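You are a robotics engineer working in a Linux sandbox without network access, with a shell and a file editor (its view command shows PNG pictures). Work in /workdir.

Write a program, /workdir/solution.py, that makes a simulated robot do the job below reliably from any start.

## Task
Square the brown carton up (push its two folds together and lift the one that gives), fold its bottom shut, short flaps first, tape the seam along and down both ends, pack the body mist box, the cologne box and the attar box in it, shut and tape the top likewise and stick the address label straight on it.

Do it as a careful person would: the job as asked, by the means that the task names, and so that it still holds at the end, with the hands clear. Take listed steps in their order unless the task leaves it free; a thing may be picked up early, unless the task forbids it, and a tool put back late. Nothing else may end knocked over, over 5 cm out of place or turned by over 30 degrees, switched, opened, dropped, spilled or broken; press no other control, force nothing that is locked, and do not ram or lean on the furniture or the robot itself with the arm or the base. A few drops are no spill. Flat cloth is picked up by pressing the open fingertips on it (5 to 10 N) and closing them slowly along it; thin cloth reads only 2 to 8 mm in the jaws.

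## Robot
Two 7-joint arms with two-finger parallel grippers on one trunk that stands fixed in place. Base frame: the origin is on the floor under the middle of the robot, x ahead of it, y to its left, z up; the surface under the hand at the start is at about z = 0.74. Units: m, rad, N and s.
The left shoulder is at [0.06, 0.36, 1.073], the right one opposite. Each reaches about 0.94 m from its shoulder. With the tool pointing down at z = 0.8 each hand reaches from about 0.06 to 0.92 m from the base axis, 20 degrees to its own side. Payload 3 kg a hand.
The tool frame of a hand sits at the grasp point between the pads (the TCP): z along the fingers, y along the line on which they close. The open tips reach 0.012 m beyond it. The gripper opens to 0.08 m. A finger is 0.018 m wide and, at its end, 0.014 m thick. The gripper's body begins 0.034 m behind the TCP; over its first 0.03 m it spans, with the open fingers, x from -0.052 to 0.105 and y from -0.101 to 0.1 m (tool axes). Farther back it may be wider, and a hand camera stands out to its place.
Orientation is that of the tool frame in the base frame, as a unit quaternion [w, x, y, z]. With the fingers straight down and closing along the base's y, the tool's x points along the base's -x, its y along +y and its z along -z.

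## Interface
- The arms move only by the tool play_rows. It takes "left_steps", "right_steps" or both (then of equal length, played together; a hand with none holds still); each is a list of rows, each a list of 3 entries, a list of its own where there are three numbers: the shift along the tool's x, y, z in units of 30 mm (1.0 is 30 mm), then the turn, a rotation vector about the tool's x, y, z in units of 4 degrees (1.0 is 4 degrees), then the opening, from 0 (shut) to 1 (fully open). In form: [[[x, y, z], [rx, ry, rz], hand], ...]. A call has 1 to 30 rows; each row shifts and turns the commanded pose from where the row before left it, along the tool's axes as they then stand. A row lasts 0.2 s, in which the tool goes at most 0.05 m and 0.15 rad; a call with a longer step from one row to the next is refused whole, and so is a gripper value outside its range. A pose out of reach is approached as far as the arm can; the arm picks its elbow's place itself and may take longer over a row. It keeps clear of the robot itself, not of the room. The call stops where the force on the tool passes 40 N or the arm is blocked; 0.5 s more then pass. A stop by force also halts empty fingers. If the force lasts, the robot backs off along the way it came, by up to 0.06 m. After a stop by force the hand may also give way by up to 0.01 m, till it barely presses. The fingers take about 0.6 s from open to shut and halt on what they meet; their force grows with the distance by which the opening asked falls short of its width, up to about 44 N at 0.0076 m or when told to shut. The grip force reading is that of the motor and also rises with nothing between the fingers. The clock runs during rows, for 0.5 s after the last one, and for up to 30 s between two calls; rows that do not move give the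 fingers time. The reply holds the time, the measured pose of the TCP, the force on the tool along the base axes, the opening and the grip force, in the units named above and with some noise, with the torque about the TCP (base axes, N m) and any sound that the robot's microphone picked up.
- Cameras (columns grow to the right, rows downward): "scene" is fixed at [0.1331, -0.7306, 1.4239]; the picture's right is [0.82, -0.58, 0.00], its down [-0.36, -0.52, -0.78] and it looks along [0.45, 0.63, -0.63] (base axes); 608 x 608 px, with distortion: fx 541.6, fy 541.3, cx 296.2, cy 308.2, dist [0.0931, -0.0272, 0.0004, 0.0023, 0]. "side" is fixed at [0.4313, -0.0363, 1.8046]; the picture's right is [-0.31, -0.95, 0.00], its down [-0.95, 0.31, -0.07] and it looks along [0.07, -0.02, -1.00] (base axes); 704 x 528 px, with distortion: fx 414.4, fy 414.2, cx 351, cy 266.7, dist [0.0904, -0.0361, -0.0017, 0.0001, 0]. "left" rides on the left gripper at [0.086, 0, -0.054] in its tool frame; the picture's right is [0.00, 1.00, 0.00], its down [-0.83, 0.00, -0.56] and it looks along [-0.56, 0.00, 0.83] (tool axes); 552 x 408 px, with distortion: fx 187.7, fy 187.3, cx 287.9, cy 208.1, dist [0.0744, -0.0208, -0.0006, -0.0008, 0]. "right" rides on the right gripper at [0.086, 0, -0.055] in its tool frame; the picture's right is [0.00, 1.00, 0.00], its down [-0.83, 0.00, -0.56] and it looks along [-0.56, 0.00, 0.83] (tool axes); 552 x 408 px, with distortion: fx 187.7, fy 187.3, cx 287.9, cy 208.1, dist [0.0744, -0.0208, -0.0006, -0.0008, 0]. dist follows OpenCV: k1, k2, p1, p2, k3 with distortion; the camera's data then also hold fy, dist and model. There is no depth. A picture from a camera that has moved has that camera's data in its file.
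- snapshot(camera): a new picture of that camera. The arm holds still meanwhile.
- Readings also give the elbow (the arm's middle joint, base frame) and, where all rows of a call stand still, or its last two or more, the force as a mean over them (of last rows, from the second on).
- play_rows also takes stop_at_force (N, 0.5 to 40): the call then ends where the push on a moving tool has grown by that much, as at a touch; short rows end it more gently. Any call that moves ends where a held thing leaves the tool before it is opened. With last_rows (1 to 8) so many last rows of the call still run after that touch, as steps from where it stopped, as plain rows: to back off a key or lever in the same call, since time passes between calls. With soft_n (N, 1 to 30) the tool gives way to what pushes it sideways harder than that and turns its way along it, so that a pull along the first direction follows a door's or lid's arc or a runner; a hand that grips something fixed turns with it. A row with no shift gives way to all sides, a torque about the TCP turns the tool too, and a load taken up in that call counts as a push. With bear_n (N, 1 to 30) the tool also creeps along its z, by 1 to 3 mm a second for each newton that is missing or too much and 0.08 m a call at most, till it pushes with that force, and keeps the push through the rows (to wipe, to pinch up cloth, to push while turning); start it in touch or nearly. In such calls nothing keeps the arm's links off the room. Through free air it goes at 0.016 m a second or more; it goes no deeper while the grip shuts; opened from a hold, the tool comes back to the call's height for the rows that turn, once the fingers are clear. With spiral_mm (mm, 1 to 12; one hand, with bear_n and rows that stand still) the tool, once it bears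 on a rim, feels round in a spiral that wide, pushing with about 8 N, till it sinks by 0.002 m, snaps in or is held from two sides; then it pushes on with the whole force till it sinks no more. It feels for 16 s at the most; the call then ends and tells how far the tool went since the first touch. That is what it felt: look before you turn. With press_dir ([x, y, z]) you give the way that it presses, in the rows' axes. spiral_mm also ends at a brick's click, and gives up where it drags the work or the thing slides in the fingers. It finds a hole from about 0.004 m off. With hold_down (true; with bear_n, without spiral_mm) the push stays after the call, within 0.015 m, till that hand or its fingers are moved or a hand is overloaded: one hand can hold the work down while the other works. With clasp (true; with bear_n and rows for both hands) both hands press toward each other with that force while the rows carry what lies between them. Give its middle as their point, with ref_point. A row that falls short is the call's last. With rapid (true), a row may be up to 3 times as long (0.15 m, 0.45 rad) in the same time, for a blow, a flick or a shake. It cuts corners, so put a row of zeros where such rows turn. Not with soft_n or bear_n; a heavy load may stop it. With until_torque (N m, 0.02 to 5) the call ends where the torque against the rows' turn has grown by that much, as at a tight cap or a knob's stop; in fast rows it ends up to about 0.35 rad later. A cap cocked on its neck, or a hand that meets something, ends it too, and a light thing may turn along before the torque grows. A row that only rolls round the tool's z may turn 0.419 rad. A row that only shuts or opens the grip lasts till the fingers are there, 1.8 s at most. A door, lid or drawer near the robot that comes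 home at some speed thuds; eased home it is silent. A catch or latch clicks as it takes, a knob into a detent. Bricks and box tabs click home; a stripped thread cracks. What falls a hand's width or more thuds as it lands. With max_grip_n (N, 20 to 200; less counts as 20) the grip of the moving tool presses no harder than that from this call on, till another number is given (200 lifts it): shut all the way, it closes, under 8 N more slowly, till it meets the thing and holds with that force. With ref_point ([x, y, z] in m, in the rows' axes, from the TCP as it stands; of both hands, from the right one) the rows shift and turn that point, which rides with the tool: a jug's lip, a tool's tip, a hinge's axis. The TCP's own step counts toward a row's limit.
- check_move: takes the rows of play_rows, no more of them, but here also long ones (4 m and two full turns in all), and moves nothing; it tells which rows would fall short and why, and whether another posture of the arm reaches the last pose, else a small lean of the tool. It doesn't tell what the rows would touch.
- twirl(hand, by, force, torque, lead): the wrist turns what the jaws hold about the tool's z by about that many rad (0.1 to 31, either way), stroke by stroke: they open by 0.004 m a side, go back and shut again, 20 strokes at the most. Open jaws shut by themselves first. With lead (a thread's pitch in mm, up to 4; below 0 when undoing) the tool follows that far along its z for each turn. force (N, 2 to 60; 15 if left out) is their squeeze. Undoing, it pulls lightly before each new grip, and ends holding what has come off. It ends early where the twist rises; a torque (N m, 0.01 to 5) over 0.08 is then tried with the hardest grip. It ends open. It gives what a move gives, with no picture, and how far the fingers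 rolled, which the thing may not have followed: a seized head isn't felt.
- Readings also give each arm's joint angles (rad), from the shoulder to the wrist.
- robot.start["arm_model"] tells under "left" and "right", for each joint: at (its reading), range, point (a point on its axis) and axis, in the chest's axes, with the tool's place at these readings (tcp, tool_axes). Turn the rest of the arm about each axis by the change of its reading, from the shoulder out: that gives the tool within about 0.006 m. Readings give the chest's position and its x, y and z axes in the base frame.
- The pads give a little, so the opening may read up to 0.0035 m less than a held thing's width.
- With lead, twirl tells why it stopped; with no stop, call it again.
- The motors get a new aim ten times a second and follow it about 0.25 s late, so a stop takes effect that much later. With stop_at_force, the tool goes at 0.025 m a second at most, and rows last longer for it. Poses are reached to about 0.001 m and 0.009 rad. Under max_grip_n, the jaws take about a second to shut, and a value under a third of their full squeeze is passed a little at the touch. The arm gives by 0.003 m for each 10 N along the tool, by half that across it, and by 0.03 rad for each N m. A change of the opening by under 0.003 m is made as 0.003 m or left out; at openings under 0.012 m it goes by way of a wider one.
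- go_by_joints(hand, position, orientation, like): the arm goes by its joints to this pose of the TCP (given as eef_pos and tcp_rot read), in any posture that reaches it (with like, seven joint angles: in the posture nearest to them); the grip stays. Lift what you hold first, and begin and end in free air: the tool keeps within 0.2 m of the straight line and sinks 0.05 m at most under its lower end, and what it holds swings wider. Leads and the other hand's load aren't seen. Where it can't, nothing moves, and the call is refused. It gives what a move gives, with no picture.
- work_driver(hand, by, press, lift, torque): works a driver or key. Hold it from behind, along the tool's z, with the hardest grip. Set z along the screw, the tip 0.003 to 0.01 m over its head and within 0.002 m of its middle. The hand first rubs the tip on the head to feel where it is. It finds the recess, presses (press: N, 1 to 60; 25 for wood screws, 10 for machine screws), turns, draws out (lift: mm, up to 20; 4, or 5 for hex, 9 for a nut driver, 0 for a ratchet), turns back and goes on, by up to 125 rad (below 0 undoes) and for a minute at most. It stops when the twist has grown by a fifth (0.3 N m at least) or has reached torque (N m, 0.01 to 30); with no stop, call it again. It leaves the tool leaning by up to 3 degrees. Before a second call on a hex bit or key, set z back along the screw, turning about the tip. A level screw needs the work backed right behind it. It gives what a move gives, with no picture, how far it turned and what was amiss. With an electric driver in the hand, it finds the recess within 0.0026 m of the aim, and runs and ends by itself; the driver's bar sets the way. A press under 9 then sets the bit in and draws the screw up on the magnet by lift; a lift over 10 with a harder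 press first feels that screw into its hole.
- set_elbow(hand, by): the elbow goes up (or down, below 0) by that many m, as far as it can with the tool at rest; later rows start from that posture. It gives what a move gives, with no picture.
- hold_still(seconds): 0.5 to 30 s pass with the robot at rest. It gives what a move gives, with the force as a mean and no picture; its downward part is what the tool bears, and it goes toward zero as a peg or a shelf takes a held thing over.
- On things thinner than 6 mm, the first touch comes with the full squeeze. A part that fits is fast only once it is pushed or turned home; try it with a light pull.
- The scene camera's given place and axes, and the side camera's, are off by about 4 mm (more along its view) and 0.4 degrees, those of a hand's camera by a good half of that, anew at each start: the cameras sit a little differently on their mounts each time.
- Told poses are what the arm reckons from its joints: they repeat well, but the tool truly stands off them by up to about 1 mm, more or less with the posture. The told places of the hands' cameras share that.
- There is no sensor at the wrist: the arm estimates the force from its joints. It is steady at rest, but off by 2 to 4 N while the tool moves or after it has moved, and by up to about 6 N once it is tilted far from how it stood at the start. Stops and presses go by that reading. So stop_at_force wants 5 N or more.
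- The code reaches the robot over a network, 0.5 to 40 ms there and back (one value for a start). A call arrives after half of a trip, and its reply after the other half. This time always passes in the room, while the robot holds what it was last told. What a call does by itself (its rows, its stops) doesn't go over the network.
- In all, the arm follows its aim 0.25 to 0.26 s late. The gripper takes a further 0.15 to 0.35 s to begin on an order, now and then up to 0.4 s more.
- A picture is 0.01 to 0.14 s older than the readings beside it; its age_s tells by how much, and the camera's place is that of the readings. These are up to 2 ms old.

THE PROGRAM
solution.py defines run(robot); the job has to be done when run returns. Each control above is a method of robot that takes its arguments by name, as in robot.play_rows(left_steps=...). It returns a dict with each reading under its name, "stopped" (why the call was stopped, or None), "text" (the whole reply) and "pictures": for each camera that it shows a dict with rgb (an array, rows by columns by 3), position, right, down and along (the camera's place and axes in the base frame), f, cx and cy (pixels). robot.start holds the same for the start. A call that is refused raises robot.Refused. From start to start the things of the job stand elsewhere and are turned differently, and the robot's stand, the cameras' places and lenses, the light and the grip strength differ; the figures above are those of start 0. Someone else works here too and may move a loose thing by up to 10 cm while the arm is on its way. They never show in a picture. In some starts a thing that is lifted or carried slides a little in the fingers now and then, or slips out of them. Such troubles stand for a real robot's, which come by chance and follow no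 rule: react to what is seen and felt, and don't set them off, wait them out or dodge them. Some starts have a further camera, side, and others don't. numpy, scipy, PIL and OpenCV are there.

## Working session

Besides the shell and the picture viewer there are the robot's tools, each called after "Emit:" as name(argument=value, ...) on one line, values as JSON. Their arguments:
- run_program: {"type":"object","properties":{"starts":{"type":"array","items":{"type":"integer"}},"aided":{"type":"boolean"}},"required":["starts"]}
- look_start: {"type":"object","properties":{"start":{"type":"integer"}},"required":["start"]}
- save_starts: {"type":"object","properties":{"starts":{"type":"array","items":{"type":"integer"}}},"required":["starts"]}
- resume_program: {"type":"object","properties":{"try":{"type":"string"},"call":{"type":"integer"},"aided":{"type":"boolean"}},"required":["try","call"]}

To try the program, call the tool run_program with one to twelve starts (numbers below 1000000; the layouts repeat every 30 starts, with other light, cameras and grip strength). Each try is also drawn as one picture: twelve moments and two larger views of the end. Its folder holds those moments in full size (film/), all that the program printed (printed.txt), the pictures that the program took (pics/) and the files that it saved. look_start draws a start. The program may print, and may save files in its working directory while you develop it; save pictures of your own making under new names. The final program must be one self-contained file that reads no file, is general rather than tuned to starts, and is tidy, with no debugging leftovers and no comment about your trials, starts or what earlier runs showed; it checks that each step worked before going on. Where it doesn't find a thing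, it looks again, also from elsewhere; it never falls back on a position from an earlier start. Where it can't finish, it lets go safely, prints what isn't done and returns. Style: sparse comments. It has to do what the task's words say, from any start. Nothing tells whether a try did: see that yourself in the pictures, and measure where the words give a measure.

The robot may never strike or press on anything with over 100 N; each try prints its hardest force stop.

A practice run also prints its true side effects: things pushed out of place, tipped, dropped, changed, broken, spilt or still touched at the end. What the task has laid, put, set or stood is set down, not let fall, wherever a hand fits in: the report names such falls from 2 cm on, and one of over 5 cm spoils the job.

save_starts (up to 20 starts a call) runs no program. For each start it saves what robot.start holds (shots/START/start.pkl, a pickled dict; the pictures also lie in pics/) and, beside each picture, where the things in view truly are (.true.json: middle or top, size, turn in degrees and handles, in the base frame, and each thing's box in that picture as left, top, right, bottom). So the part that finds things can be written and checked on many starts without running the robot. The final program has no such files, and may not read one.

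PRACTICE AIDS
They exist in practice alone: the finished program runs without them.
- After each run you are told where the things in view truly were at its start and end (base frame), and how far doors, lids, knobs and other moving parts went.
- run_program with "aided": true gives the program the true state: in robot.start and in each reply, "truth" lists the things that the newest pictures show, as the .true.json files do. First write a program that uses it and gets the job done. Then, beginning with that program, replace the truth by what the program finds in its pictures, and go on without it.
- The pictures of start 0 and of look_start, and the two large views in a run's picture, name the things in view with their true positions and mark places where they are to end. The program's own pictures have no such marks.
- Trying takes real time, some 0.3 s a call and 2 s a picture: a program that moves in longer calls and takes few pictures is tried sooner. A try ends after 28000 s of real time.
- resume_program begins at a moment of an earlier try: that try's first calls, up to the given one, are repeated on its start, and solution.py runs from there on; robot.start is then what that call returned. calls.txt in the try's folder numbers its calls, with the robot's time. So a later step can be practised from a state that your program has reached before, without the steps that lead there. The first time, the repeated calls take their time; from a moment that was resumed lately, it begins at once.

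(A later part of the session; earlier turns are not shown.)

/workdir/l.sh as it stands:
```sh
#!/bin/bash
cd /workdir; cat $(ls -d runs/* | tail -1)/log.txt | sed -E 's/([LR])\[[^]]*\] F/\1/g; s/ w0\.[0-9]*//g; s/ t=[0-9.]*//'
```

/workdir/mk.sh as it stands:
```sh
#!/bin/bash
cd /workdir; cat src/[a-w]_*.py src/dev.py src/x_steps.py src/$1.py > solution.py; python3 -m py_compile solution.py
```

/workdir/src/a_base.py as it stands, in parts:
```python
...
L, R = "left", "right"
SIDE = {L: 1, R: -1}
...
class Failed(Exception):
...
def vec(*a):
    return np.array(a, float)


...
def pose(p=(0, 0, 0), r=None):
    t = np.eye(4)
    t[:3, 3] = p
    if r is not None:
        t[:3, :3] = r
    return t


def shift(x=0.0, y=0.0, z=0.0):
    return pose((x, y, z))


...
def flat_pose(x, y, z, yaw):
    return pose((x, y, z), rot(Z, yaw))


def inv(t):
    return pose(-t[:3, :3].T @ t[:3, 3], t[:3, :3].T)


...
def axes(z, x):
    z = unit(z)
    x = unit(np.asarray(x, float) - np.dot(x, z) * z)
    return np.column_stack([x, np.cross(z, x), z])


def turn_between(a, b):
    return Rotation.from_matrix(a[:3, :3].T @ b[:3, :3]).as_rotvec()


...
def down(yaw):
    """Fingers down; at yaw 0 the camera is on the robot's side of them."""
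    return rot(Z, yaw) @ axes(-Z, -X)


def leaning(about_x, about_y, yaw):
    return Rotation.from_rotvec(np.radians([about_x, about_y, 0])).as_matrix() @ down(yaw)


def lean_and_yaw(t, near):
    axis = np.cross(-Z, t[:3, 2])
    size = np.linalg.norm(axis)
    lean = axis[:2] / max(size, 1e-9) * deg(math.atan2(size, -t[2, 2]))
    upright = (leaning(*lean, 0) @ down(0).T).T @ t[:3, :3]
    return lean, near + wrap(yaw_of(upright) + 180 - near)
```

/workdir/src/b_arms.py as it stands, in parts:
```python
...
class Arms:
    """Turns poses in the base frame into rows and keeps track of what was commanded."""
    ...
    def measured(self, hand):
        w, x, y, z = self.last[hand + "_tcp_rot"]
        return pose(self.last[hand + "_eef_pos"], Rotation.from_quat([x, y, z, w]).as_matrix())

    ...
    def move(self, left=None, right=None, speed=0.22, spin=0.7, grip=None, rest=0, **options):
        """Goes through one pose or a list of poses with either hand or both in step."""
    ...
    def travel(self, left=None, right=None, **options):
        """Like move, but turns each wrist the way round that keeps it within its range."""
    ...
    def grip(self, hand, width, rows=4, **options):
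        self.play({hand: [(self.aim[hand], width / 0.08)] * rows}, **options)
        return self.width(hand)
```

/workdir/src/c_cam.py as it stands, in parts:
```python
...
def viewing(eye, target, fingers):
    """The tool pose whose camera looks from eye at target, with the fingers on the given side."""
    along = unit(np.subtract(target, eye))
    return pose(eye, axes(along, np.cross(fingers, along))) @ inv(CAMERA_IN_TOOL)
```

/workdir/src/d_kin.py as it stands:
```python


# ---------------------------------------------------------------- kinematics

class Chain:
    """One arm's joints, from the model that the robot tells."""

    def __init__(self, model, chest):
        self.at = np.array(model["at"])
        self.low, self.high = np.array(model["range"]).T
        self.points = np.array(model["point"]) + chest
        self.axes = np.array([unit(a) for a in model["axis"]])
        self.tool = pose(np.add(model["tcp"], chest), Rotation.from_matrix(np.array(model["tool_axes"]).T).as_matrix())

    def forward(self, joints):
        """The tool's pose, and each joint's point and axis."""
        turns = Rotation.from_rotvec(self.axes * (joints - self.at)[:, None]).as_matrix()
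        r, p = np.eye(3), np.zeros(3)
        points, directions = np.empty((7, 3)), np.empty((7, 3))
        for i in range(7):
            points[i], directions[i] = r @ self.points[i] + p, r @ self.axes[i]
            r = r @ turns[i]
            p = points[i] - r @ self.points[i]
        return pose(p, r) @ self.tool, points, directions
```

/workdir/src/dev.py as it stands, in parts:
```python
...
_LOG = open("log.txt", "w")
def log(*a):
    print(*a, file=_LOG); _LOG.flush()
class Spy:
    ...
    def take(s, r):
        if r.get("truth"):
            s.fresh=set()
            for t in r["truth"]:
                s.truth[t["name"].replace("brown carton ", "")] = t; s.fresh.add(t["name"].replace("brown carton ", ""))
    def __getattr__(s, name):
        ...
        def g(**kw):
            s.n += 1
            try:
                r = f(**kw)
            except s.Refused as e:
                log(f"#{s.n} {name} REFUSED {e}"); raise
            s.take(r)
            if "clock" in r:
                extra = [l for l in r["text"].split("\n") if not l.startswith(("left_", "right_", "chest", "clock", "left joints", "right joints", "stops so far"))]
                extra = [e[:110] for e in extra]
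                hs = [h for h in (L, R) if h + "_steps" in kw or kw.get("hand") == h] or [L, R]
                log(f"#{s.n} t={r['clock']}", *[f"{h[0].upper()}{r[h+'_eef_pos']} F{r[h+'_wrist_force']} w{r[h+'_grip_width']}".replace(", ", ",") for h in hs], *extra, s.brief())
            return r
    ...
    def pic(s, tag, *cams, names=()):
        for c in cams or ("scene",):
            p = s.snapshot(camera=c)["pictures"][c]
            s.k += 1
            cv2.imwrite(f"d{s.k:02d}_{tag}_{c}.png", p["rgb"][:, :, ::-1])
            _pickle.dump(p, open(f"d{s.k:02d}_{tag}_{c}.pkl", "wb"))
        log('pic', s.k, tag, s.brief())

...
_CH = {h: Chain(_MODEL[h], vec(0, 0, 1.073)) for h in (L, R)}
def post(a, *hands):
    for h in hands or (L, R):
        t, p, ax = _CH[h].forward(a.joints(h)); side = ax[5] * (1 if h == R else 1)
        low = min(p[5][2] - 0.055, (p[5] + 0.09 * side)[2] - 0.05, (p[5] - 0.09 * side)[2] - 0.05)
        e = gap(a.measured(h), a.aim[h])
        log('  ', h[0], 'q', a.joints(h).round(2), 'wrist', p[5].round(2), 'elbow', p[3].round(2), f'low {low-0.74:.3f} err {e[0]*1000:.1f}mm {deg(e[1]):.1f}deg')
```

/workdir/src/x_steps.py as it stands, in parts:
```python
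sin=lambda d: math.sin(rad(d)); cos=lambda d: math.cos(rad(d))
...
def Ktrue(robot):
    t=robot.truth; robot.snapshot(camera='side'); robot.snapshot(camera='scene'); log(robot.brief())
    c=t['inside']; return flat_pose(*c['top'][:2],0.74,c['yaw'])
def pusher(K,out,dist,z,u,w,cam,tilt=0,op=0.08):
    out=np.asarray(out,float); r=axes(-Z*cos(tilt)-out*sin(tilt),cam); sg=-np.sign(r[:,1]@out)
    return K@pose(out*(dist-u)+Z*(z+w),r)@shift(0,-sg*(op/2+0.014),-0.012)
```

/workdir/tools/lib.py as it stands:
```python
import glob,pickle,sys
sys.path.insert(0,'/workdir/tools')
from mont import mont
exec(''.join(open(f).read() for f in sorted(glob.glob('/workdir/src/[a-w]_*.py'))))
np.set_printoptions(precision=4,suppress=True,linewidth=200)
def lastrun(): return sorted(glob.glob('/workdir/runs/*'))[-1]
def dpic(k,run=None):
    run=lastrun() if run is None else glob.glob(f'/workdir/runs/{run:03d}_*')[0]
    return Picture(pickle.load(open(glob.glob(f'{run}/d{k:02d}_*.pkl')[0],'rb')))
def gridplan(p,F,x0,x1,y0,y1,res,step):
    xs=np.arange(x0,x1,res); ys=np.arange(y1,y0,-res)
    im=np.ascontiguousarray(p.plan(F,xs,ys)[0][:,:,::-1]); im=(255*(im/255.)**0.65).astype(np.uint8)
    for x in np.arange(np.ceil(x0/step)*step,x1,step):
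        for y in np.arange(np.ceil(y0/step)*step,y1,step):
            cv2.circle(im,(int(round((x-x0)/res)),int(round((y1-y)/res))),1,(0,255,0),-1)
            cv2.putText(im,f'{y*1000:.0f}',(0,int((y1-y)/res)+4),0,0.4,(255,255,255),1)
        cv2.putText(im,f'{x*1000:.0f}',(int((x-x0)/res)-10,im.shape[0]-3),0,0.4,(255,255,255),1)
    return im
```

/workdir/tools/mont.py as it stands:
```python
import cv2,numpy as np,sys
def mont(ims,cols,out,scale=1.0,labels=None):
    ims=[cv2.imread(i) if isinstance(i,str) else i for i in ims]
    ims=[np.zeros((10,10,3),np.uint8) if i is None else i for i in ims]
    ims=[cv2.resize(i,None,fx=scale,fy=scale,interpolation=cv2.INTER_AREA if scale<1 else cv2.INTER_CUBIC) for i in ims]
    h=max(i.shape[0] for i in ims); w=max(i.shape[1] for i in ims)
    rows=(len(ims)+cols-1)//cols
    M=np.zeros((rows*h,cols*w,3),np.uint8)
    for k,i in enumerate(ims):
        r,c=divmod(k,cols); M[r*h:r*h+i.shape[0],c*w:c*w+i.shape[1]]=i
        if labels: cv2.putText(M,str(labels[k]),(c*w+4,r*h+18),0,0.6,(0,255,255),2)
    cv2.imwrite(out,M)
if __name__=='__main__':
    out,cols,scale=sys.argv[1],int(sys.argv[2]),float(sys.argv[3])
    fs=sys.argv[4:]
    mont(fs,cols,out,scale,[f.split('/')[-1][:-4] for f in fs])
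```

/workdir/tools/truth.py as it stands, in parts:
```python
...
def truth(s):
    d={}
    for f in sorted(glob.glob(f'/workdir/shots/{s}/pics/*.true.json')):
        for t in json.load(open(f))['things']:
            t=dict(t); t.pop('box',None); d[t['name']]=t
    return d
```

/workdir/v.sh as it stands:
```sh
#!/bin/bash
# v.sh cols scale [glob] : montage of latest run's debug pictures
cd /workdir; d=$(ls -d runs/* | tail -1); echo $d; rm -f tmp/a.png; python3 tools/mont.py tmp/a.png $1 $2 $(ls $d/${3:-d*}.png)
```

View /workdir/tmp/a.png

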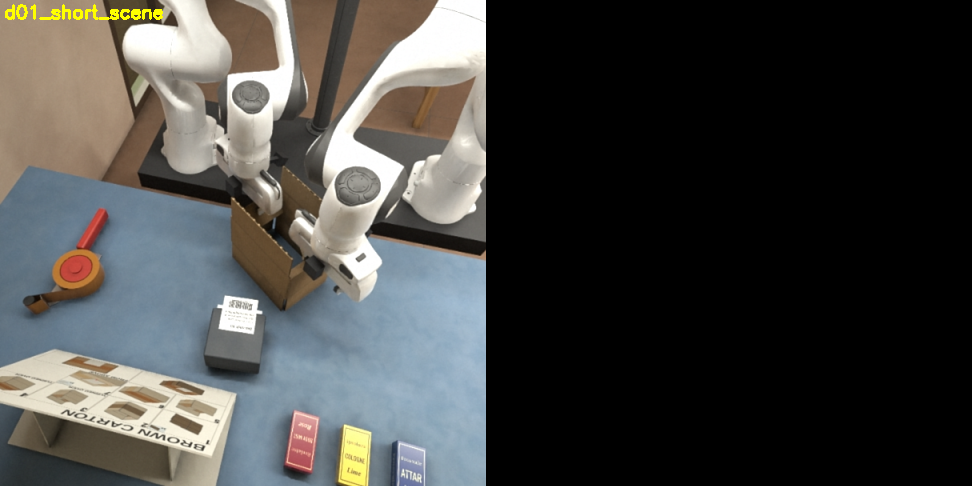

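```bash
cd /workdir
python3 - <<'E'
s=open('src/dev.py').read()
s=s.replace("""            s.take(r)
            if "clock" in r:
""","""            s.take(r)
            if "clock" in r:
                _pickle.dump((name, kw, {k: v for k, v in r.items() if k != "pictures"}), _REC); _REC.flush()
""")
s=s.replace('''def log(*a):''','''_REC = open("rec.pkl", "wb"); _T0 = _time.time()
def log(*a):''')
open('src/dev.py','w').write(s)
s=open('src/d_kin.py').read()
s+='''

    def follow(self, goal, joints, pull=0.0, steps=30):
        """Joint angles for a pose, by least change; pull draws them toward a comfortable posture."""
        q = np.array(joints, float)
        for k in range(steps):
            t, points, directions = self.forward(q)
            error = np.append(goal[:3, 3] - t[:3, 3], t[:3, :3] @ turn_between(t, goal))
            size = np.linalg.norm(error)
            free = pull * (EASY - q) * EASE if k < steps - 5 else 0 * q
            if size < 1e-4 and not free.any():
                return q
            jacobian = np.vstack([np.cross(directions, t[:3, 3] - points).T, directions.T])
            inverse = jacobian.T @ np.linalg.inv(jacobian @ jacobian.T + 1e-5 * np.eye(6))
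            step = inverse @ (error - jacobian @ free) + free
            q = np.clip(q + step / max(1.0, np.abs(step).max() / 0.4), self.low, self.high)
        return None

    def margin(self, joints):
        return np.minimum(joints - self.low, self.high - joints).min()
'''
s=s.replace("class Chain:","""EASY = vec(0.2, 0.0, 0.2, 2.2, 0.0, 1.2, -0.8)
EASE = vec(1, 1, 1, 0.5, 0.3, 0.5, 0.2)


class Chain:""")
open('src/d_kin.py','w').write(s)
E
cat >> src/x_steps.py <<'E'
def must(r):
    if r: raise Failed(r)
def ik(h,T):
    lean,yaw=lean_and_yaw(T,SIDE[h]*-50); q=EASY.copy(); t0=_CH[h].forward(q)[0]; l0,y0=lean_and_yaw(t0,SIDE[h]*-50)
    for f in (0.25,0.5,0.75,1):
        q2=_CH[h].follow(pose(t0[:3,3]+(T[:3,3]-t0[:3,3])*f,leaning(*(l0+(lean-l0)*f),y0+(yaw-y0)*f)),q,0.5,25)
        if q2 is not None: q=q2
    return q2
def jump(a,h,T):
    q=ik(h,T); x,y,z,w=Rotation.from_matrix(T[:3,:3]).as_quat(); log('ik',q)
    a.last=a.robot.go_by_joints(hand=h,position=T[:3,3].tolist(),orientation=[w,x,y,z],like=q.tolist()); a.aim[h]=T; post(a,h)
def side(K,out,dist,z,tilt,along=0):
    out=np.asarray(out,float)
    return K@pose(out*dist+Z*z+X*along,axes(-Z*cos(tilt)-out*sin(tilt),out))@shift(0.009,0,-0.012)
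def Gtrue(robot):
    g=robot.truth['red tape gun']; return flat_pose(*g['centre'][:2],0.74,g['yaw'])
E
cat > src/x1.py <<'E'
def run(robot):
    robot=Spy(robot); a=Arms(robot); K=Ktrue(robot); post(a)
    must(a.travel(pose((0.45,0.25,1.08),down(-30)),pose((0.42,-0.3,1.08),down(0))))
    lo=lambda u,w: (side(K,-Y,0.072-u,0.1715+w,20),side(K,Y,0.072-u,0.1715+w,25))
    jump(a,L,lo(-0.03,0.12)[0]); must(a.travel(None,lo(-0.03,0.12)[1])); post(a)
    for u,w in ((-0.02,0.045),(0.028,0.032),(0.034,0.015),(0.036,0.006),(0.036,0.003),(0.036,0.0),(0.036,-0.003)): must(a.move(*lo(u,w),speed=0.04,rest=2))
    robot.pic('long'); post(a)
    a.last=robot.hold_still(seconds=10)
    a.move(*lo(0.0,0.08),speed=0.1,rest=2); a.move(None,lo(-0.03,0.12)[1]); G=Gtrue(robot)
    gr=lambda z: G@pose((-0.04,-0.0175,0.029+z),down(0))
    must(a.travel(None,gr(0.15),grip={R:0.06})); K=Ktrue(robot); robot.pic('rest','scene','right')
    must(a.move(None,gr(0.03),speed=0.1)); a.move(None,gr(0.0),speed=0.02,rest=2); robot.pic('g','right')
    a.grip(R,0,max_grip_n=200); a.move(None,gr(0.02),speed=0.03,rest=3); a.move(None,gr(0.15),speed=0.1,rest=3); robot.pic('up','scene','right')
    a.last=robot.hold_still(seconds=10); log(_time.time()-_T0)
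E
./mk.sh x1; grep -n "" runs/015_start12/calls.txt | sed -n 34,41p
```

```text
34:34 84.3 s play_rows
35:35 86.0 s play_rows
36:36 86.1 s snapshot
37:37 88.4 s play_rows
38:38 88.5 s snapshot
39:39 88.5 s snapshot
40:40 89.6 s play_rows
41:41 92.4 s play_rows
```

Emit:
resume_program(try="015_start12", call=37, aided=true)

```text
start 12: the program crashed; ended at 105 s after 7 calls; force stops 1, the hardest at 52 N; side effects: wk carton back bottom is still touched; wk carton front bottom is still touched; picture: runs/016_start12/film.png
truly, at the start (base frame, m): brown carton middle [0.358, -0.123, 0.742], turned -92.0 degrees; body mist box middle [0.31, 0.092, 0.758], turned -124.0 degrees; brown carton inside top [0.313, -0.121, 0.813], turned -92.0 degrees; cologne box middle [0.472, 0.125, 0.758], turned -6.0 degrees; attar box middle [0.6, 0.212, 0.758], turned 97.0 degrees; address label middle [0.556, -0.081, 0.815], turned -84.0 degrees; carton leaflet middle [0.803, -0.255, 0.873], turned -89.0 degrees; brown carton back top flap middle [0.438, -0.266, 0.751], turned to 0.0 degrees (shut 90.0, open 0.0); red tape gun middle [0.492, -0.5, 0.769], turned -6.0 degrees; label feeder middle [0.599, -0.076, 0.777], turned -84.0 degrees; brown carton back wall middle [0.352, -0.262, 0.751], turned to 178.0 degrees (shut 90.0, open 0.0); brown carton front top flap middle [0.444, -0.126, 0.742], turned to 0.0 degrees (shut 90.0, open 0.0); brown carton left top flap middle [0.441, -0.096, 0.748], turned to 0.0 degrees (shut 90.0, open 0.0); brown carton left wall middle [0.359, -0.092, 0.748], turned to 2.0 degrees (shut 90.0, open 0.0); brown carton back bottom flap middle [0.266, -0.259, 0.751], turned to 0.0 degrees (shut 90.0, open 0.0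)
truly, at the end (base frame, m): brown carton middle [0.279, -0.037, 0.861], turned -125.0 degrees; body mist box middle [0.76, 0.1, 0.758], turned -90.0 degrees; brown carton inside top [0.338, -0.078, 0.906], turned -125.0 degrees; cologne box middle [0.76, 0.199, 0.758], turned 90.0 degrees; attar box middle [0.76, 0.3, 0.758], turned 90.0 degrees; address label middle [0.556, -0.081, 0.815], turned -84.0 degrees; brown carton back bottom flap middle [0.39, -0.114, 0.947], turned to 13.8 degrees (shut 90.0, open 0.0); brown carton front bottom flap middle [0.285, -0.041, 0.947], turned to 12.2 degrees (shut 90.0, open 0.0); brown carton left bottom flap middle [0.377, -0.023, 0.916], turned to 78.1 degrees (shut 90.0, open 0.0); brown carton back wall middle [0.397, -0.119, 0.861], turned to 90.0 degrees (shut 90.0, open 0.0); brown carton left wall middle [0.397, 0.005, 0.861], turned to 90.0 degrees (shut 90.0, open 0.0); brown carton right bottom flap middle [0.3, -0.132, 0.914], turned to 81.5 degrees (shut 90.0, open 0.0); brown carton front top flap middle [0.279, -0.037, 0.775], turned to -0.6 degrees (shut 90.0, open 0.0); brown carton back top flap middle [0.396, -0.119, 0.775], turned to 1.2 degrees (shut 90.0, open 0.0); brown carton left top flap middle [0.397, 0.005, 0.779], turned to 0.0 degrees (shut 90.0, open 0.0); label feeder middle [0.599, -0.076, 0.777], turned -84.0 degrees
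truly, parts that move: brown carton back top flap turns from 90 (shut) to 0 (open) degrees: 0 at the start, 0 to 1.2 on the way, 1.2 at the end; brown carton back wall turns from 90 (shut) to 0 (open) degrees: 178 at the start, 45 to 178 on the way, 90 at the end; brown carton front top flap turns from 90 (shut) to 0 (open) degrees: 0 at the start, -0.6 to 0.3 on the way, -0.6 at the end; brown carton left top flap turns from 90 (shut) to 0 (open) degrees: 0 at the start, 0 to 0 on the way, 0 at the end; brown carton left wall turns from 90 (shut) to 0 (open) degrees: 2 at the start, 2 to 135 on the way, 90 at the end; brown carton back bottom flap turns from 90 (shut) to 0 (open) degrees: 0 at the start, 0 to 13.8 on the way, 13.8 at the end; brown carton left bottom flap turns from 90 (shut) to 0 (open) degrees: 0 at the start, 0 to 149 on the way, 78.1 at the end; brown carton front bottom flap turns from 90 (shut) to 0 (open) degrees: 0 at the start, 0 to 12.2 on the way, 12.2 at the end
Traceback (most recent call last):
  File "solution.py", line 416, in run
    for u,w in ((-0.02,0.045),(0.028,0.032),(0.034,0.015),(0.036,0.006),(0.036,0.003),(0.036,0.0),(0.036,-0.003)): must(a.move(*lo(u,w),speed=0.04,rest=2))
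                                                                                                                   ~~~~^^^^^^^^^^^^^^^^^^^^^^^^^^^^^^^^^^^^
  File "solution.py", line 396, in must
    if r: raise Failed(r)
          ^^^^^^^^^^^^^^^
<run_path>.Failed: stopped in row 8 (left hand): the force on the tool passed its limit at 52 N (the readings are from after the stop); the commanded pose is now the measured one
```

```bash
cd /workdir; ./l.sh && ./v.sh 3 0.8
```

```text
   l q [-1.57  0.21  2.2   2.35 -0.21  0.92  0.11] wrist [0.39 0.14 1.23] elbow [0.13 0.38 1.39] low 0.431 err 0.0mm 0.0deg
   r q [ 0.13 -0.81  0.65  2.8   0.51  1.09  1.03] wrist [ 0.21 -0.16  1.23] elbow [-0.13 -0.33  1.34] low 0.431 err 0.0mm 0.0deg
#3 L[-0.8,0.1,0.5] R[-1.4,1.2,0.4] 
ik [ 0.5799 -0.6783  0.4774  2.8452  0.3126  0.6023  0.1185]
#4 L[-0.1,0.6,0.0] | carton=[0.288,-0.044,0.861]y-119t90 rw=92
   l q [ 0.58 -0.68  0.48  2.84  0.31  0.61  0.12] wrist [0.16 0.14 1.21] elbow [-0.08  0.41  1.37] low 0.411 err 0.3mm 0.2deg
#5 R[0.1,1.1,1.2] 
   l q [ 0.58 -0.68  0.48  2.84  0.31  0.61  0.12] wrist [0.16 0.14 1.21] elbow [-0.08  0.41  1.37] low 0.411 err 0.6mm 0.2deg
   r q [ 0.47 -0.07 -0.04  2.23  0.41  1.22 -2.24] wrist [ 0.45 -0.18  1.25] elbow [ 0.12 -0.33  1.39] low 0.428 err 0.8mm 0.4deg
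#6 L[-0.9,1.3,0.6] R[0.4,0.6,1.0] 
#7 L[-6.2,3.2,0.7] R[6.9,-3.3,4.0] stopped in row 8 (left hand): the force on the tool passed its limit at 52 N (the readings are from after the  | bb=14 fb=12 carton=[0.279,-0.037,0.861]y-125t90 bt=1 ft=-1 rw=90
runs/016_start12ls: cannot access 'runs/016_start12/d*.png': No such file or directory
Traceback (most recent call last):
  File "/workdir/tools/mont.py", line 16, in <module>
    mont(fs,cols,out,scale,[f.split('/')[-1][:-4] for f in fs])
    ~~~~^^^^^^^^^^^^^^^^^^^^^^^^^^^^^^^^^^^^^^^^^^^^^^^^^^^^^^^
  File "/workdir/tools/mont.py", line 6, in mont
    h=max(i.shape[0] for i in ims); w=max(i.shape[1] for i in ims)
ValueError: max() iterable argument is empty
```

View /workdir/tmp/a.png

```text
The path /workdir/tmp/a.png does not exist. Please provide a valid path.
```

```bash
cd /workdir && ls runs/016_start12/film; python3 tools/mont.py tmp/a.png 2 0.7 $(ls runs/016_start12/film/*.png | tail -2)
```

```text
00_39s.png
01_45s.png
02_52s.png
03_58s.png
04_65s.png
05_71s.png
06_83s.png
07_88s.png
08_88s.png
09_95s.png
10_103s.png
11_105s.png
```

View /workdir/tmp/a.png

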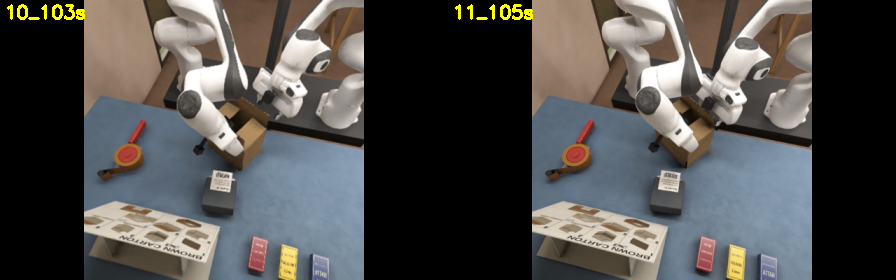

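```bash
cd /workdir && python3 - <<'E'
s=open('src/x1.py').read()
s=s.replace("pose((0.45,0.25,1.08),down(-30))","pose((0.5,0.35,1.1),down(-30))")
s=s.replace("jump(a,L,lo(-0.03,0.12)[0]); must(a.travel(None,lo(-0.03,0.12)[1]))","jump(a,L,a.aim[L]); must(a.travel(*lo(-0.03,0.12)))")
open('src/x1.py','w').write(s)
E
./mk.sh x1
```

```text
(no output)
```

Emit:
resume_program(try="015_start12", call=37, aided=true)

```text
start 12: the program crashed; ended at 105 s after 7 calls; force stops 1, the hardest at 52 N; side effects: wk carton back bottom is still touched; wk carton front bottom is still touched; picture: runs/017_start12/film.png
truly, at the start (base frame, m): brown carton middle [0.358, -0.123, 0.742], turned -92.0 degrees; body mist box middle [0.31, 0.092, 0.758], turned -124.0 degrees; brown carton inside top [0.313, -0.121, 0.813], turned -92.0 degrees; cologne box middle [0.472, 0.125, 0.758], turned -6.0 degrees; attar box middle [0.6, 0.212, 0.758], turned 97.0 degrees; address label middle [0.556, -0.081, 0.815], turned -84.0 degrees; carton leaflet middle [0.803, -0.255, 0.873], turned -89.0 degrees; brown carton back top flap middle [0.438, -0.266, 0.751], turned to 0.0 degrees (shut 90.0, open 0.0); red tape gun middle [0.492, -0.5, 0.769], turned -6.0 degrees; label feeder middle [0.599, -0.076, 0.777], turned -84.0 degrees; brown carton back wall middle [0.352, -0.262, 0.751], turned to 178.0 degrees (shut 90.0, open 0.0); brown carton front top flap middle [0.444, -0.126, 0.742], turned to 0.0 degrees (shut 90.0, open 0.0); brown carton left top flap middle [0.441, -0.096, 0.748], turned to 0.0 degrees (shut 90.0, open 0.0); brown carton left wall middle [0.359, -0.092, 0.748], turned to 2.0 degrees (shut 90.0, open 0.0); brown carton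 back bottom flap middle [0.266, -0.259, 0.751], turned to 0.0 degrees (shut 90.0, open 0.0)
truly, at the end (base frame, m): brown carton middle [0.316, 0.01, 0.861], turned -128.0 degrees; body mist box middle [0.76, 0.1, 0.758], turned -90.0 degrees; brown carton inside top [0.372, -0.034, 0.906], turned -128.0 degrees; cologne box middle [0.76, 0.199, 0.758], turned 90.0 degrees; attar box middle [0.76, 0.3, 0.758], turned 90.0 degrees; address label middle [0.556, -0.081, 0.815], turned -84.0 degrees; brown carton front bottom flap middle [0.322, 0.006, 0.947], turned to 12.4 degrees (shut 90.0, open 0.0); brown carton back bottom flap middle [0.421, -0.073, 0.947], turned to 14.8 degrees (shut 90.0, open 0.0); brown carton back wall middle [0.428, -0.079, 0.861], turned to 90.5 degrees (shut 90.0, open 0.0); brown carton right bottom flap middle [0.331, -0.087, 0.913], turned to 81.5 degrees (shut 90.0, open 0.0); brown carton left bottom flap middle [0.413, 0.018, 0.916], turned to 78.1 degrees (shut 90.0, open 0.0); brown carton right wall middle [0.309, -0.115, 0.861], turned to 89.5 degrees (shut 90.0, open 0.0); brown carton left wall middle [0.435, 0.046, 0.861], turned to 89.5 degrees (shut 90.0, open 0.0); brown carton front top flap middle [0.315, 0.011, 0.775], turned to -1.1 degrees (shut 90.0, open 0.0); brown carton back top flap middle [0.427, -0.078, 0.775], turned to 3.0 degrees (shut 90.0, open 0.0); brown carton right top flap middle [0.309, -0.115, 0.779], turned to -0.0 degrees (shut 90.0, open 0.0)
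truly, parts that move: brown carton back top flap turns from 90 (shut) to 0 (open) degrees: 0 at the start, 0 to 3 on the way, 3 at the end; brown carton back wall turns from 90 (shut) to 0 (open) degrees: 178 at the start, 90.5 to 178 on the way, 90.5 at the end; brown carton front top flap turns from 90 (shut) to 0 (open) degrees: 0 at the start, -1.1 to 0.3 on the way, -1.1 at the end; brown carton left top flap turns from 90 (shut) to 0 (open) degrees: 0 at the start, 0 to 0 on the way, 0 at the end; brown carton left wall turns from 90 (shut) to 0 (open) degrees: 2 at the start, 2 to 89.5 on the way, 89.5 at the end; brown carton back bottom flap turns from 90 (shut) to 0 (open) degrees: 0 at the start, 0 to 14.8 on the way, 14.8 at the end; brown carton right bottom flap turns from 90 (shut) to 0 (open) degrees: 81.6 at the start, 81.5 to 81.6 on the way, 81.5 at the end; brown carton left bottom flap turns from 90 (shut) to 0 (open) degrees: 78.1 at the start, 78.1 to 78.1 on the way, 78.1 at the end
Traceback (most recent call last):
  File "solution.py", line 416, in run
    for u,w in ((-0.02,0.045),(0.028,0.032),(0.034,0.015),(0.036,0.006),(0.036,0.003),(0.036,0.0),(0.036,-0.003)): must(a.move(*lo(u,w),speed=0.04,rest=2))
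                                                                                                                   ~~~~^^^^^^^^^^^^^^^^^^^^^^^^^^^^^^^^^^^^
  File "solution.py", line 396, in must
    if r: raise Failed(r)
          ^^^^^^^^^^^^^^^
<run_path>.Failed: stopped in row 8 (left hand): the force on the tool passed its limit at 52 N (the readings are from after the stop); the commanded pose is now the measured one
```

```bash
cd /workdir; ./l.sh && ./v.sh 3 0.8
```

```text
   l q [-1.57  0.21  2.2   2.35 -0.21  0.92  0.11] wrist [0.39 0.14 1.23] elbow [0.13 0.38 1.39] low 0.431 err 0.0mm 0.0deg
   r q [ 0.13 -0.81  0.65  2.8   0.51  1.09  1.03] wrist [ 0.21 -0.16  1.23] elbow [-0.13 -0.33  1.34] low 0.431 err 0.0mm 0.0deg
#3 L[-0.4,-0.5,-0.5] R[-0.6,0.7,0.4] 
ik [ 0.011  -0.3471  0.0109  2.3639  0.004   1.1247 -0.5041]
#4 L[0.1,-0.2,-0.6] 
   l q [ 0.01 -0.35  0.01  2.37  0.    1.12 -0.5 ] wrist [0.41 0.35 1.31] elbow [0.03 0.36 1.4 ] low 0.511 err 0.4mm 0.3deg
#5 L[0.6,0.9,1.2] R[0.0,1.2,-0.4] 
   l q [ 0.5  -0.71  0.57  2.84  0.42  0.62  0.04] wrist [0.16 0.14 1.2 ] elbow [-0.1   0.39  1.36] low 0.410 err 0.1mm 0.1deg
   r q [ 0.47 -0.07 -0.03  2.23  0.41  1.22 -2.24] wrist [ 0.45 -0.18  1.25] elbow [ 0.12 -0.33  1.39] low 0.429 err 0.5mm 0.4deg
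#6 L[0.0,0.9,0.0] R[1.7,1.6,0.1] 
#7 L[-7.0,6.4,1.7] R[5.2,-3.9,2.8] stopped in row 8 (left hand): the force on the tool passed its limit at 52 N (the readings are from after the  | bb=15 fb=12 carton=[0.316,0.01,0.861]y-128t90 bt=3 ft=-1 rw=90
runs/017_start12ls: cannot access 'runs/017_start12/d*.png': No such file or directory
Traceback (most recent call last):
  File "/workdir/tools/mont.py", line 16, in <module>
    mont(fs,cols,out,scale,[f.split('/')[-1][:-4] for f in fs])
    ~~~~^^^^^^^^^^^^^^^^^^^^^^^^^^^^^^^^^^^^^^^^^^^^^^^^^^^^^^^
  File "/workdir/tools/mont.py", line 6, in mont
    h=max(i.shape[0] for i in ims); w=max(i.shape[1] for i in ims)
ValueError: max() iterable argument is empty
```

View /workdir/tmp/a.png

```text
The path /workdir/tmp/a.png does not exist. Please provide a valid path.
```

```bash
cd /workdir
cat > src/x1.py <<'E'
def run(robot):
    robot=Spy(robot); a=Arms(robot); K=Ktrue(robot); post(a)
    must(a.travel(pose((0.5,0.35,1.1),down(-30)),pose((0.42,-0.3,1.1),down(0))))
    jump(a,L,a.aim[L])
    must(a.travel(pose((0.55,0.1,1.1),down(0)),viewing((0.52,-0.12,1.16),(0.52,0.1,1.16),-Z))); robot.pic('hand','right'); _pickle.dump(a.measured(L),open('L.pkl','wb'))
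    sh=lambda u,w: (pusher(K,-X,0.102,0.168,u,w,-Y),pusher(K,X,0.102,0.168,u,w,Y))
    must(a.travel(None,pose((0.42,-0.3,1.1),down(140))))
    must(a.travel(*sh(0.028,0.12))); post(a)
    must(a.move(*sh(0.028,0.02),speed=0.1))
    for t in (0.5,0.5,10,30,30):
        must(a.move(*sh(0.024,-0.02),speed=0.04,rest=2)); a.last=robot.hold_still(seconds=t); must(a.move(*sh(0.028,0.012),speed=0.04,rest=2))
    log(_time.time()-_T0)
E
./mk.sh x1
```

```text
(no output)
```

Emit:
resume_program(try="015_start12", call=37, aided=true)

```text
start 12: the program ran to its end; ended at 206 s after 25 calls; force stops 0; side effects: none; picture: runs/018_start12/film.png
truly, at the start (base frame, m): brown carton middle [0.358, -0.123, 0.742], turned -92.0 degrees; body mist box middle [0.31, 0.092, 0.758], turned -124.0 degrees; brown carton inside top [0.313, -0.121, 0.813], turned -92.0 degrees; cologne box middle [0.472, 0.125, 0.758], turned -6.0 degrees; attar box middle [0.6, 0.212, 0.758], turned 97.0 degrees; address label middle [0.556, -0.081, 0.815], turned -84.0 degrees; carton leaflet middle [0.803, -0.255, 0.873], turned -89.0 degrees; brown carton back top flap middle [0.438, -0.266, 0.751], turned to 0.0 degrees (shut 90.0, open 0.0); red tape gun middle [0.492, -0.5, 0.769], turned -6.0 degrees; label feeder middle [0.599, -0.076, 0.777], turned -84.0 degrees; brown carton back wall middle [0.352, -0.262, 0.751], turned to 178.0 degrees (shut 90.0, open 0.0); brown carton front top flap middle [0.444, -0.126, 0.742], turned to 0.0 degrees (shut 90.0, open 0.0); brown carton left top flap middle [0.441, -0.096, 0.748], turned to 0.0 degrees (shut 90.0, open 0.0); brown carton left wall middle [0.359, -0.092, 0.748], turned to 2.0 degrees (shut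 90.0, open 0.0); brown carton back bottom flap middle [0.266, -0.259, 0.751], turned to 0.0 degrees (shut 90.0, open 0.0)
truly, at the end (base frame, m): brown carton middle [0.31, 0.013, 0.861], turned -126.0 degrees; body mist box middle [0.76, 0.1, 0.758], turned -90.0 degrees; brown carton inside top [0.368, -0.029, 0.906], turned -126.0 degrees; cologne box middle [0.76, 0.199, 0.758], turned 90.0 degrees; attar box middle [0.76, 0.3, 0.758], turned 90.0 degrees; address label middle [0.556, -0.081, 0.815], turned -84.0 degrees; brown carton right bottom flap middle [0.328, -0.084, 0.91], turned to 87.5 degrees (shut 90.0, open 0.0); brown carton left bottom flap middle [0.405, 0.023, 0.905], turned to 94.5 degrees (shut 90.0, open 0.0); brown carton right wall middle [0.307, -0.113, 0.861], turned to 88.6 degrees (shut 90.0, open 0.0); brown carton left wall middle [0.427, 0.052, 0.861], turned to 88.6 degrees (shut 90.0, open 0.0); brown carton back bottom flap middle [0.424, -0.074, 0.948], turned to -0.0 degrees (shut 90.0, open 0.0); brown carton front bottom flap middle [0.31, 0.013, 0.948], turned to 0.0 degrees (shut 90.0, open 0.0); brown carton right top flap middle [0.306, -0.113, 0.779], turned to -0.0 degrees (shut 90.0, open 0.0); brown carton left top flap middle [0.427, 0.052, 0.779], turned to 0.0 degrees (shut 90.0, open 0.0); brown carton back wall middle [0.424, -0.074, 0.861], turned to 91.4 degrees (shut 90.0, open 0.0); brown carton back top flap middle [0.423, -0.074, 0.775], turned to 1.2 degrees (shut 90.0, open 0.0)
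truly, parts that move: brown carton back top flap turns from 90 (shut) to 0 (open) degrees: 0 at the start, 0 to 1.5 on the way, 1.2 at the end; brown carton back wall turns from 90 (shut) to 0 (open) degrees: 178 at the start, 90.4 to 178 on the way, 91.4 at the end; brown carton front top flap turns from 90 (shut) to 0 (open) degrees: 0 at the start, 0 to 0.3 on the way, 0.2 at the end; brown carton left top flap turns from 90 (shut) to 0 (open) degrees: 0 at the start, 0 to 0 on the way, 0 at the end; brown carton left wall turns from 90 (shut) to 0 (open) degrees: 2 at the start, 2 to 89.6 on the way, 88.6 at the end; brown carton back bottom flap turns from 90 (shut) to 0 (open) degrees: 0 at the start, 0 to 0 on the way, -0 at the end; brown carton right bottom flap turns from 90 (shut) to 0 (open) degrees: 81.6 at the start, 81.6 to 150.7 on the way, 87.5 at the end; brown carton left bottom flap turns from 90 (shut) to 0 (open) degrees: 78.1 at the start, 78.1 to 155.4 on the way, 94.5 at the end
```

```bash
cd /workdir; ./l.sh; cat > tmp/t.py <<'E'
from lib import *
p=dpic(1); T=pickle.load(open(lastrun()+'/L.pkl','rb'))
F=T@pose((0,0,0),np.column_stack([X,-Z,Y]))
cv2.imwrite('tmp/a.png',gridplan(p,F,-0.09,0.13,-0.02,0.15,0.0003,0.02))
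E
PYTHONPATH=tools python3 tmp/t.py
```

```text
   l q [-1.57  0.21  2.2   2.35 -0.21  0.92  0.11] wrist [0.39 0.14 1.23] elbow [0.13 0.38 1.39] low 0.431 err 0.0mm 0.0deg
   r q [ 0.13 -0.81  0.65  2.8   0.51  1.09  1.03] wrist [ 0.21 -0.16  1.23] elbow [-0.13 -0.33  1.34] low 0.431 err 0.0mm 0.0deg
#3 L[-0.8,-0.4,-0.8] R[-0.8,0.7,0.6] 
ik [ 0.011  -0.3471  0.0109  2.3639  0.004   1.1247 -0.5041]
#4 L[1.4,-0.4,-0.9] 
   l q [ 0.01 -0.35  0.01  2.36  0.    1.13 -0.5 ] wrist [0.41 0.35 1.31] elbow [0.03 0.36 1.4 ] low 0.513 err 0.4mm 0.2deg
#5 L[-0.5,-0.6,0.1] R[-2.3,1.7,-1.2] 
pic 1 hand 
#7 R[-0.6,0.9,-0.2] 
#8 R[-2.0,0.2,0.4] 
#9 L[-0.5,1.1,0.4] R[-0.8,0.8,-0.4] 
   l q [ 0.26 -0.17  0.38  2.33  0.07  0.96 -0.07] wrist [0.37 0.12 1.25] elbow [0.07 0.32 1.4 ] low 0.452 err 0.5mm 0.3deg
   r q [ 0.45 -0.73  0.33  2.79  0.24  1.06 -1.89] wrist [ 0.21 -0.18  1.25] elbow [-0.09 -0.4   1.36] low 0.451 err 1.4mm 0.4deg
#10 L[-0.1,-0.9,0.9] R[0.0,-0.8,0.6] 
#11 L[-1.8,-4.4,6.5] R[0.8,2.5,6.4] | lb=151 rb=151 carton=[0.313,0.014,0.861]y-128t90 bt=1
#12 L[-1.9,-4.3,6.5] R[0.9,2.5,6.4] 
#13 L[-2.1,0.1,-1.6] R[-1.3,1.0,-0.6] | lb=85 rb=86 carton=[0.312,0.013,0.861]y-128t90 rw=90
#14 L[-3.3,-3.6,7.1] R[1.8,1.3,6.7] | lb=151 rb=150
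#15 L[-3.1,-3.6,7.0] R[1.6,1.3,6.6] 
#16 L[-1.0,0.3,-0.2] R[-0.4,0.3,-0.8] | lb=88 rb=87 carton=[0.311,0.014,0.861]y-127t90 rw=89
#17 L[-4.2,-4.3,5.5] R[1.1,2.1,6.3] | lb=152 rb=149 carton=[0.311,0.013,0.861]y-127t90
#18 L[-3.9,-4.3,5.1] R[1.3,2.3,5.9] 
#19 L[-0.6,-0.2,-1.1] R[-1.0,-0.2,-0.7] | lb=93 rb=88 carton=[0.31,0.013,0.861]y-127t90
#20 L[-2.4,-3.2,5.8] R[1.3,1.6,5.9] | lb=154 rb=148 bt=2
#21 L[-2.5,-3.0,5.6] R[1.3,1.8,5.7] 
#22 L[-1.3,0.4,-0.4] R[-0.8,0.6,-1.1] | lb=94 rb=88 bt=1
#23 L[-2.4,-2.4,5.4] R[1.2,2.0,5.9] | lb=155 rb=148
#24 L[-2.1,-2.6,5.0] R[1.4,2.3,5.6] 
#25 L[0.5,0.5,0.6] R[-0.9,0.0,-0.3] | lb=94 rb=88 carton=[0.31,0.013,0.861]y-126t90
99.98968839645386Traceback (most recent call last):
  File "/workdir/tmp/t.py", line 1, in <module>
    from lib import *
  File "/workdir/tools/lib.py", line 3, in <module>
    from mont import mont
  File "/workdir/tools/mont.py", line 1, in <module>
    import cv2,numpy as np,sys
ModuleNotFoundError: No module named 'cv2'
```

View /workdir/tmp/a.png

```text
The path /workdir/tmp/a.png does not exist. Please provide a valid path.
```

```bash
cd /workdir && cat > py.sh <<'E'
#!/bin/bash
# py.sh < script : runs with tools/lib loaded
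cd /workdir; (echo "import sys; sys.path.insert(0,'/workdir/tools'); from lib import *"; cat) > tmp/t.py; python3 tmp/t.py
E
chmod +x py.sh; ./py.sh <<'E'
p=dpic(1); T=pickle.load(open(lastrun()+'/L.pkl','rb'))
F=T@pose((0,0,0),np.column_stack([X,-Z,Y]))
cv2.imwrite('tmp/a.png',gridplan(p,F,-0.09,0.13,-0.02,0.15,0.0003,0.02))
E
```

```text
(no output)
```

View /workdir/tmp/a.png

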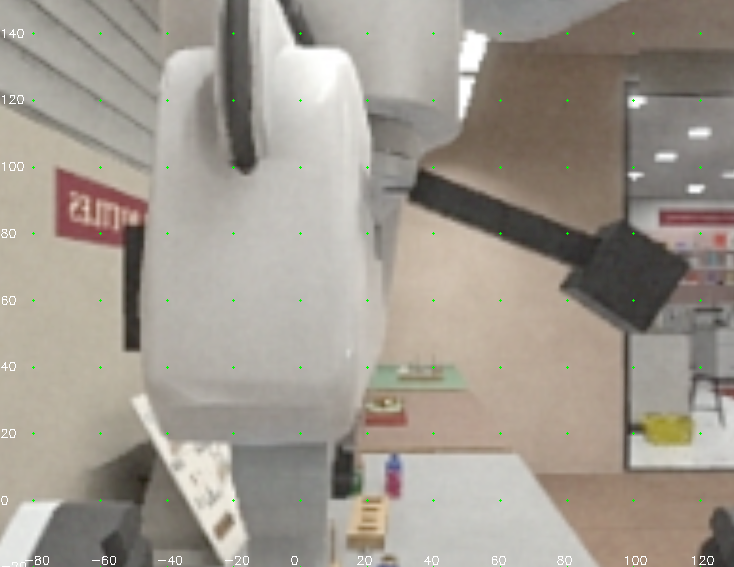

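```bash
cd /workdir
cat >> src/x_steps.py <<'E'
def onflap(K,out,al,rho,tilt,lift=0,along=0,H=0.1715):
    out=np.asarray(out,float); n=out*cos(al)+Z*sin(al); d=-out*sin(al)+Z*cos(al)
    e=out*0.070+Z*H+d*rho+n*(0.0035+lift+0.009*abs(cos(al+tilt)))+X*along
    return K@pose(e,axes(-Z*cos(tilt)-out*sin(tilt),out))@shift(0,0,-0.012)
E
cat > src/x1.py <<'E'
def run(robot):
    robot=Spy(robot); a=Arms(robot); K=Ktrue(robot); post(a)
    hold=lambda w: K@pose((0,-0.035,0.1835+w),axes(-Z,-Y))
    must(a.travel(hold(0.1))); must(a.move(hold(0.02),speed=0.1)); must(a.move(hold(-0.005),speed=0.04,rest=2))
    must(a.travel(None,shift(z=0.06)@onflap(K,Y,0,0.05,38,0.03))); must(a.move(None,onflap(K,Y,0,0.05,38,0.02))); post(a)
    for al in (0,15,30,45,60,75): must(a.move(None,onflap(K,Y,al,0.05-al/75*0.008,38),speed=0.04,rest=2))
    robot.pic('A')
    must(a.move(hold(0.1),speed=0.1,rest=2))
    must(a.move(None,onflap(K,Y,88,0.042,38),speed=0.04,rest=2))
    must(a.move([shift(z=0.06)@onflap(K,-Y,0,0.05,30,0.03),onflap(K,-Y,0,0.05,30,0.02)])); post(a)
    for al in (0,15,30,45,60,75,88): must(a.move(onflap(K,-Y,al,0.05-al/75*0.008,30),speed=0.04,rest=2))
    for d in (0,-0.002,-0.004,-0.006): must(a.move(onflap(K,-Y,90,0.04,30,d),onflap(K,Y,90,0.042,38,d),speed=0.04,rest=2))
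    robot.pic('long'); post(a)
    a.last=robot.hold_still(seconds=5)
    must(a.move(onflap(K,-Y,90,0.04,30,0.08),onflap(K,Y,90,0.042,38,0.08),speed=0.08,rest=2)); G=Gtrue(robot)
    gr=lambda z: G@pose((-0.04,-0.0175,0.029+z),down(180))
    must(a.travel(None,gr(0.25),grip={R:0.06})); K=Ktrue(robot); robot.pic('rest','scene','right')
    must(a.move(None,gr(0.04),speed=0.1)); a.move(None,gr(0.0),speed=0.02,rest=2)
    a.grip(R,0,max_grip_n=200); a.move(None,gr(0.02),speed=0.03,rest=3); a.move(None,gr(0.15),speed=0.1,rest=3); robot.pic('up','scene','right')
    a.last=robot.hold_still(seconds=10); log(_time.time()-_T0)
E
./mk.sh x1
```

```text
(no output)
```

Emit:
resume_program(try="017_start12", call=41, aided=true)

```text
start 12: the program ran to its end; ended at 167 s after 44 calls; force stops 0; side effects: wk gun is still touched; picture: runs/019_start12/film.png
truly, at the start (base frame, m): brown carton middle [0.358, -0.123, 0.742], turned -92.0 degrees; body mist box middle [0.31, 0.092, 0.758], turned -124.0 degrees; brown carton inside top [0.313, -0.121, 0.813], turned -92.0 degrees; cologne box middle [0.472, 0.125, 0.758], turned -6.0 degrees; attar box middle [0.6, 0.212, 0.758], turned 97.0 degrees; address label middle [0.556, -0.081, 0.815], turned -84.0 degrees; carton leaflet middle [0.803, -0.255, 0.873], turned -89.0 degrees; brown carton back top flap middle [0.438, -0.266, 0.751], turned to 0.0 degrees (shut 90.0, open 0.0); red tape gun middle [0.492, -0.5, 0.769], turned -6.0 degrees; label feeder middle [0.599, -0.076, 0.777], turned -84.0 degrees; brown carton back wall middle [0.352, -0.262, 0.751], turned to 178.0 degrees (shut 90.0, open 0.0); brown carton front top flap middle [0.444, -0.126, 0.742], turned to 0.0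 degrees (shut 90.0, open 0.0); brown carton left top flap middle [0.441, -0.096, 0.748], turned to 0.0 degrees (shut 90.0, open 0.0); brown carton left wall middle [0.359, -0.092, 0.748], turned to 2.0 degrees (shut 90.0, open 0.0); brown carton back bottom flap middle [0.266, -0.259, 0.751], turned to 0.0 degrees (shut 90.0, open 0.0)
truly, at the end (base frame, m): brown carton middle [0.27, 0.046, 0.861], turned -128.0 degrees; body mist box middle [0.76, 0.1, 0.758], turned -90.0 degrees; brown carton inside top [0.327, 0.002, 0.906], turned -128.0 degrees; cologne box middle [0.76, 0.199, 0.758], turned 90.0 degrees; attar box middle [0.76, 0.3, 0.758], turned 90.0 degrees; address label middle [0.556, -0.081, 0.815], turned -84.0 degrees; red tape gun middle [0.492, -0.498, 0.919], turned -2.0 degrees; brown carton back bottom flap middle [0.381, -0.046, 0.948], turned to 0.1 degrees (shut 90.0, open 0.0); brown carton front bottom flap middle [0.271, 0.046, 0.948], turned to 1.4 degrees (shut 90.0, open 0.0); brown carton left bottom flap middle [0.366, 0.054, 0.916], turned to 78.1 degrees (shut 90.0, open 0.0); brown carton right bottom flap middle [0.285, -0.053, 0.913], turned to 81.6 degrees (shut 90.0, open 0.0); brown carton back wall middle [0.381, -0.046, 0.861], turned to 92.0 degrees (shut 90.0, open 0.0); brown carton left wall middle [0.388, 0.081, 0.861], turned to 88.0 degrees (shut 90.0, open 0.0); brown carton right wall middle [0.263, -0.08, 0.861], turned to 88.0 degrees (shut 90.0, open 0.0); brown carton back top flap middle [0.38, -0.045, 0.775], turned to 0.6 degrees (shut 90.0, open 0.0); brown carton front top flap middle [0.27, 0.047, 0.775], turned to -0.3 degrees (shut 90.0, open 0.0)
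truly, parts that move: brown carton back top flap turns from 90 (shut) to 0 (open) degrees: 0 at the start, 0 to 1.8 on the way, 0.6 at the end; brown carton back wall turns from 90 (shut) to 0 (open) degrees: 178 at the start, 90.6 to 178 on the way, 92 at the end; brown carton front top flap turns from 90 (shut) to 0 (open) degrees: 0 at the start, -0.5 to 7.8 on the way, -0.3 at the end; brown carton left top flap turns from 90 (shut) to 0 (open) degrees: 0 at the start, 0 to 0 on the way, 0 at the end; brown carton left wall turns from 90 (shut) to 0 (open) degrees: 2 at the start, 2 to 89.4 on the way, 88 at the end; brown carton back bottom flap turns from 90 (shut) to 0 (open) degrees: 0 at the start, -2.7 to 4.8 on the way, 0.1 at the end; brown carton right bottom flap turns from 90 (shut) to 0 (open) degrees: 81.6 at the start, 81.5 to 103.9 on the way, 81.6 at the end; brown carton left bottom flap turns from 90 (shut) to 0 (open) degrees: 78.1 at the start, 78.1 to 104.8 on the way, 78.1 at the end
```

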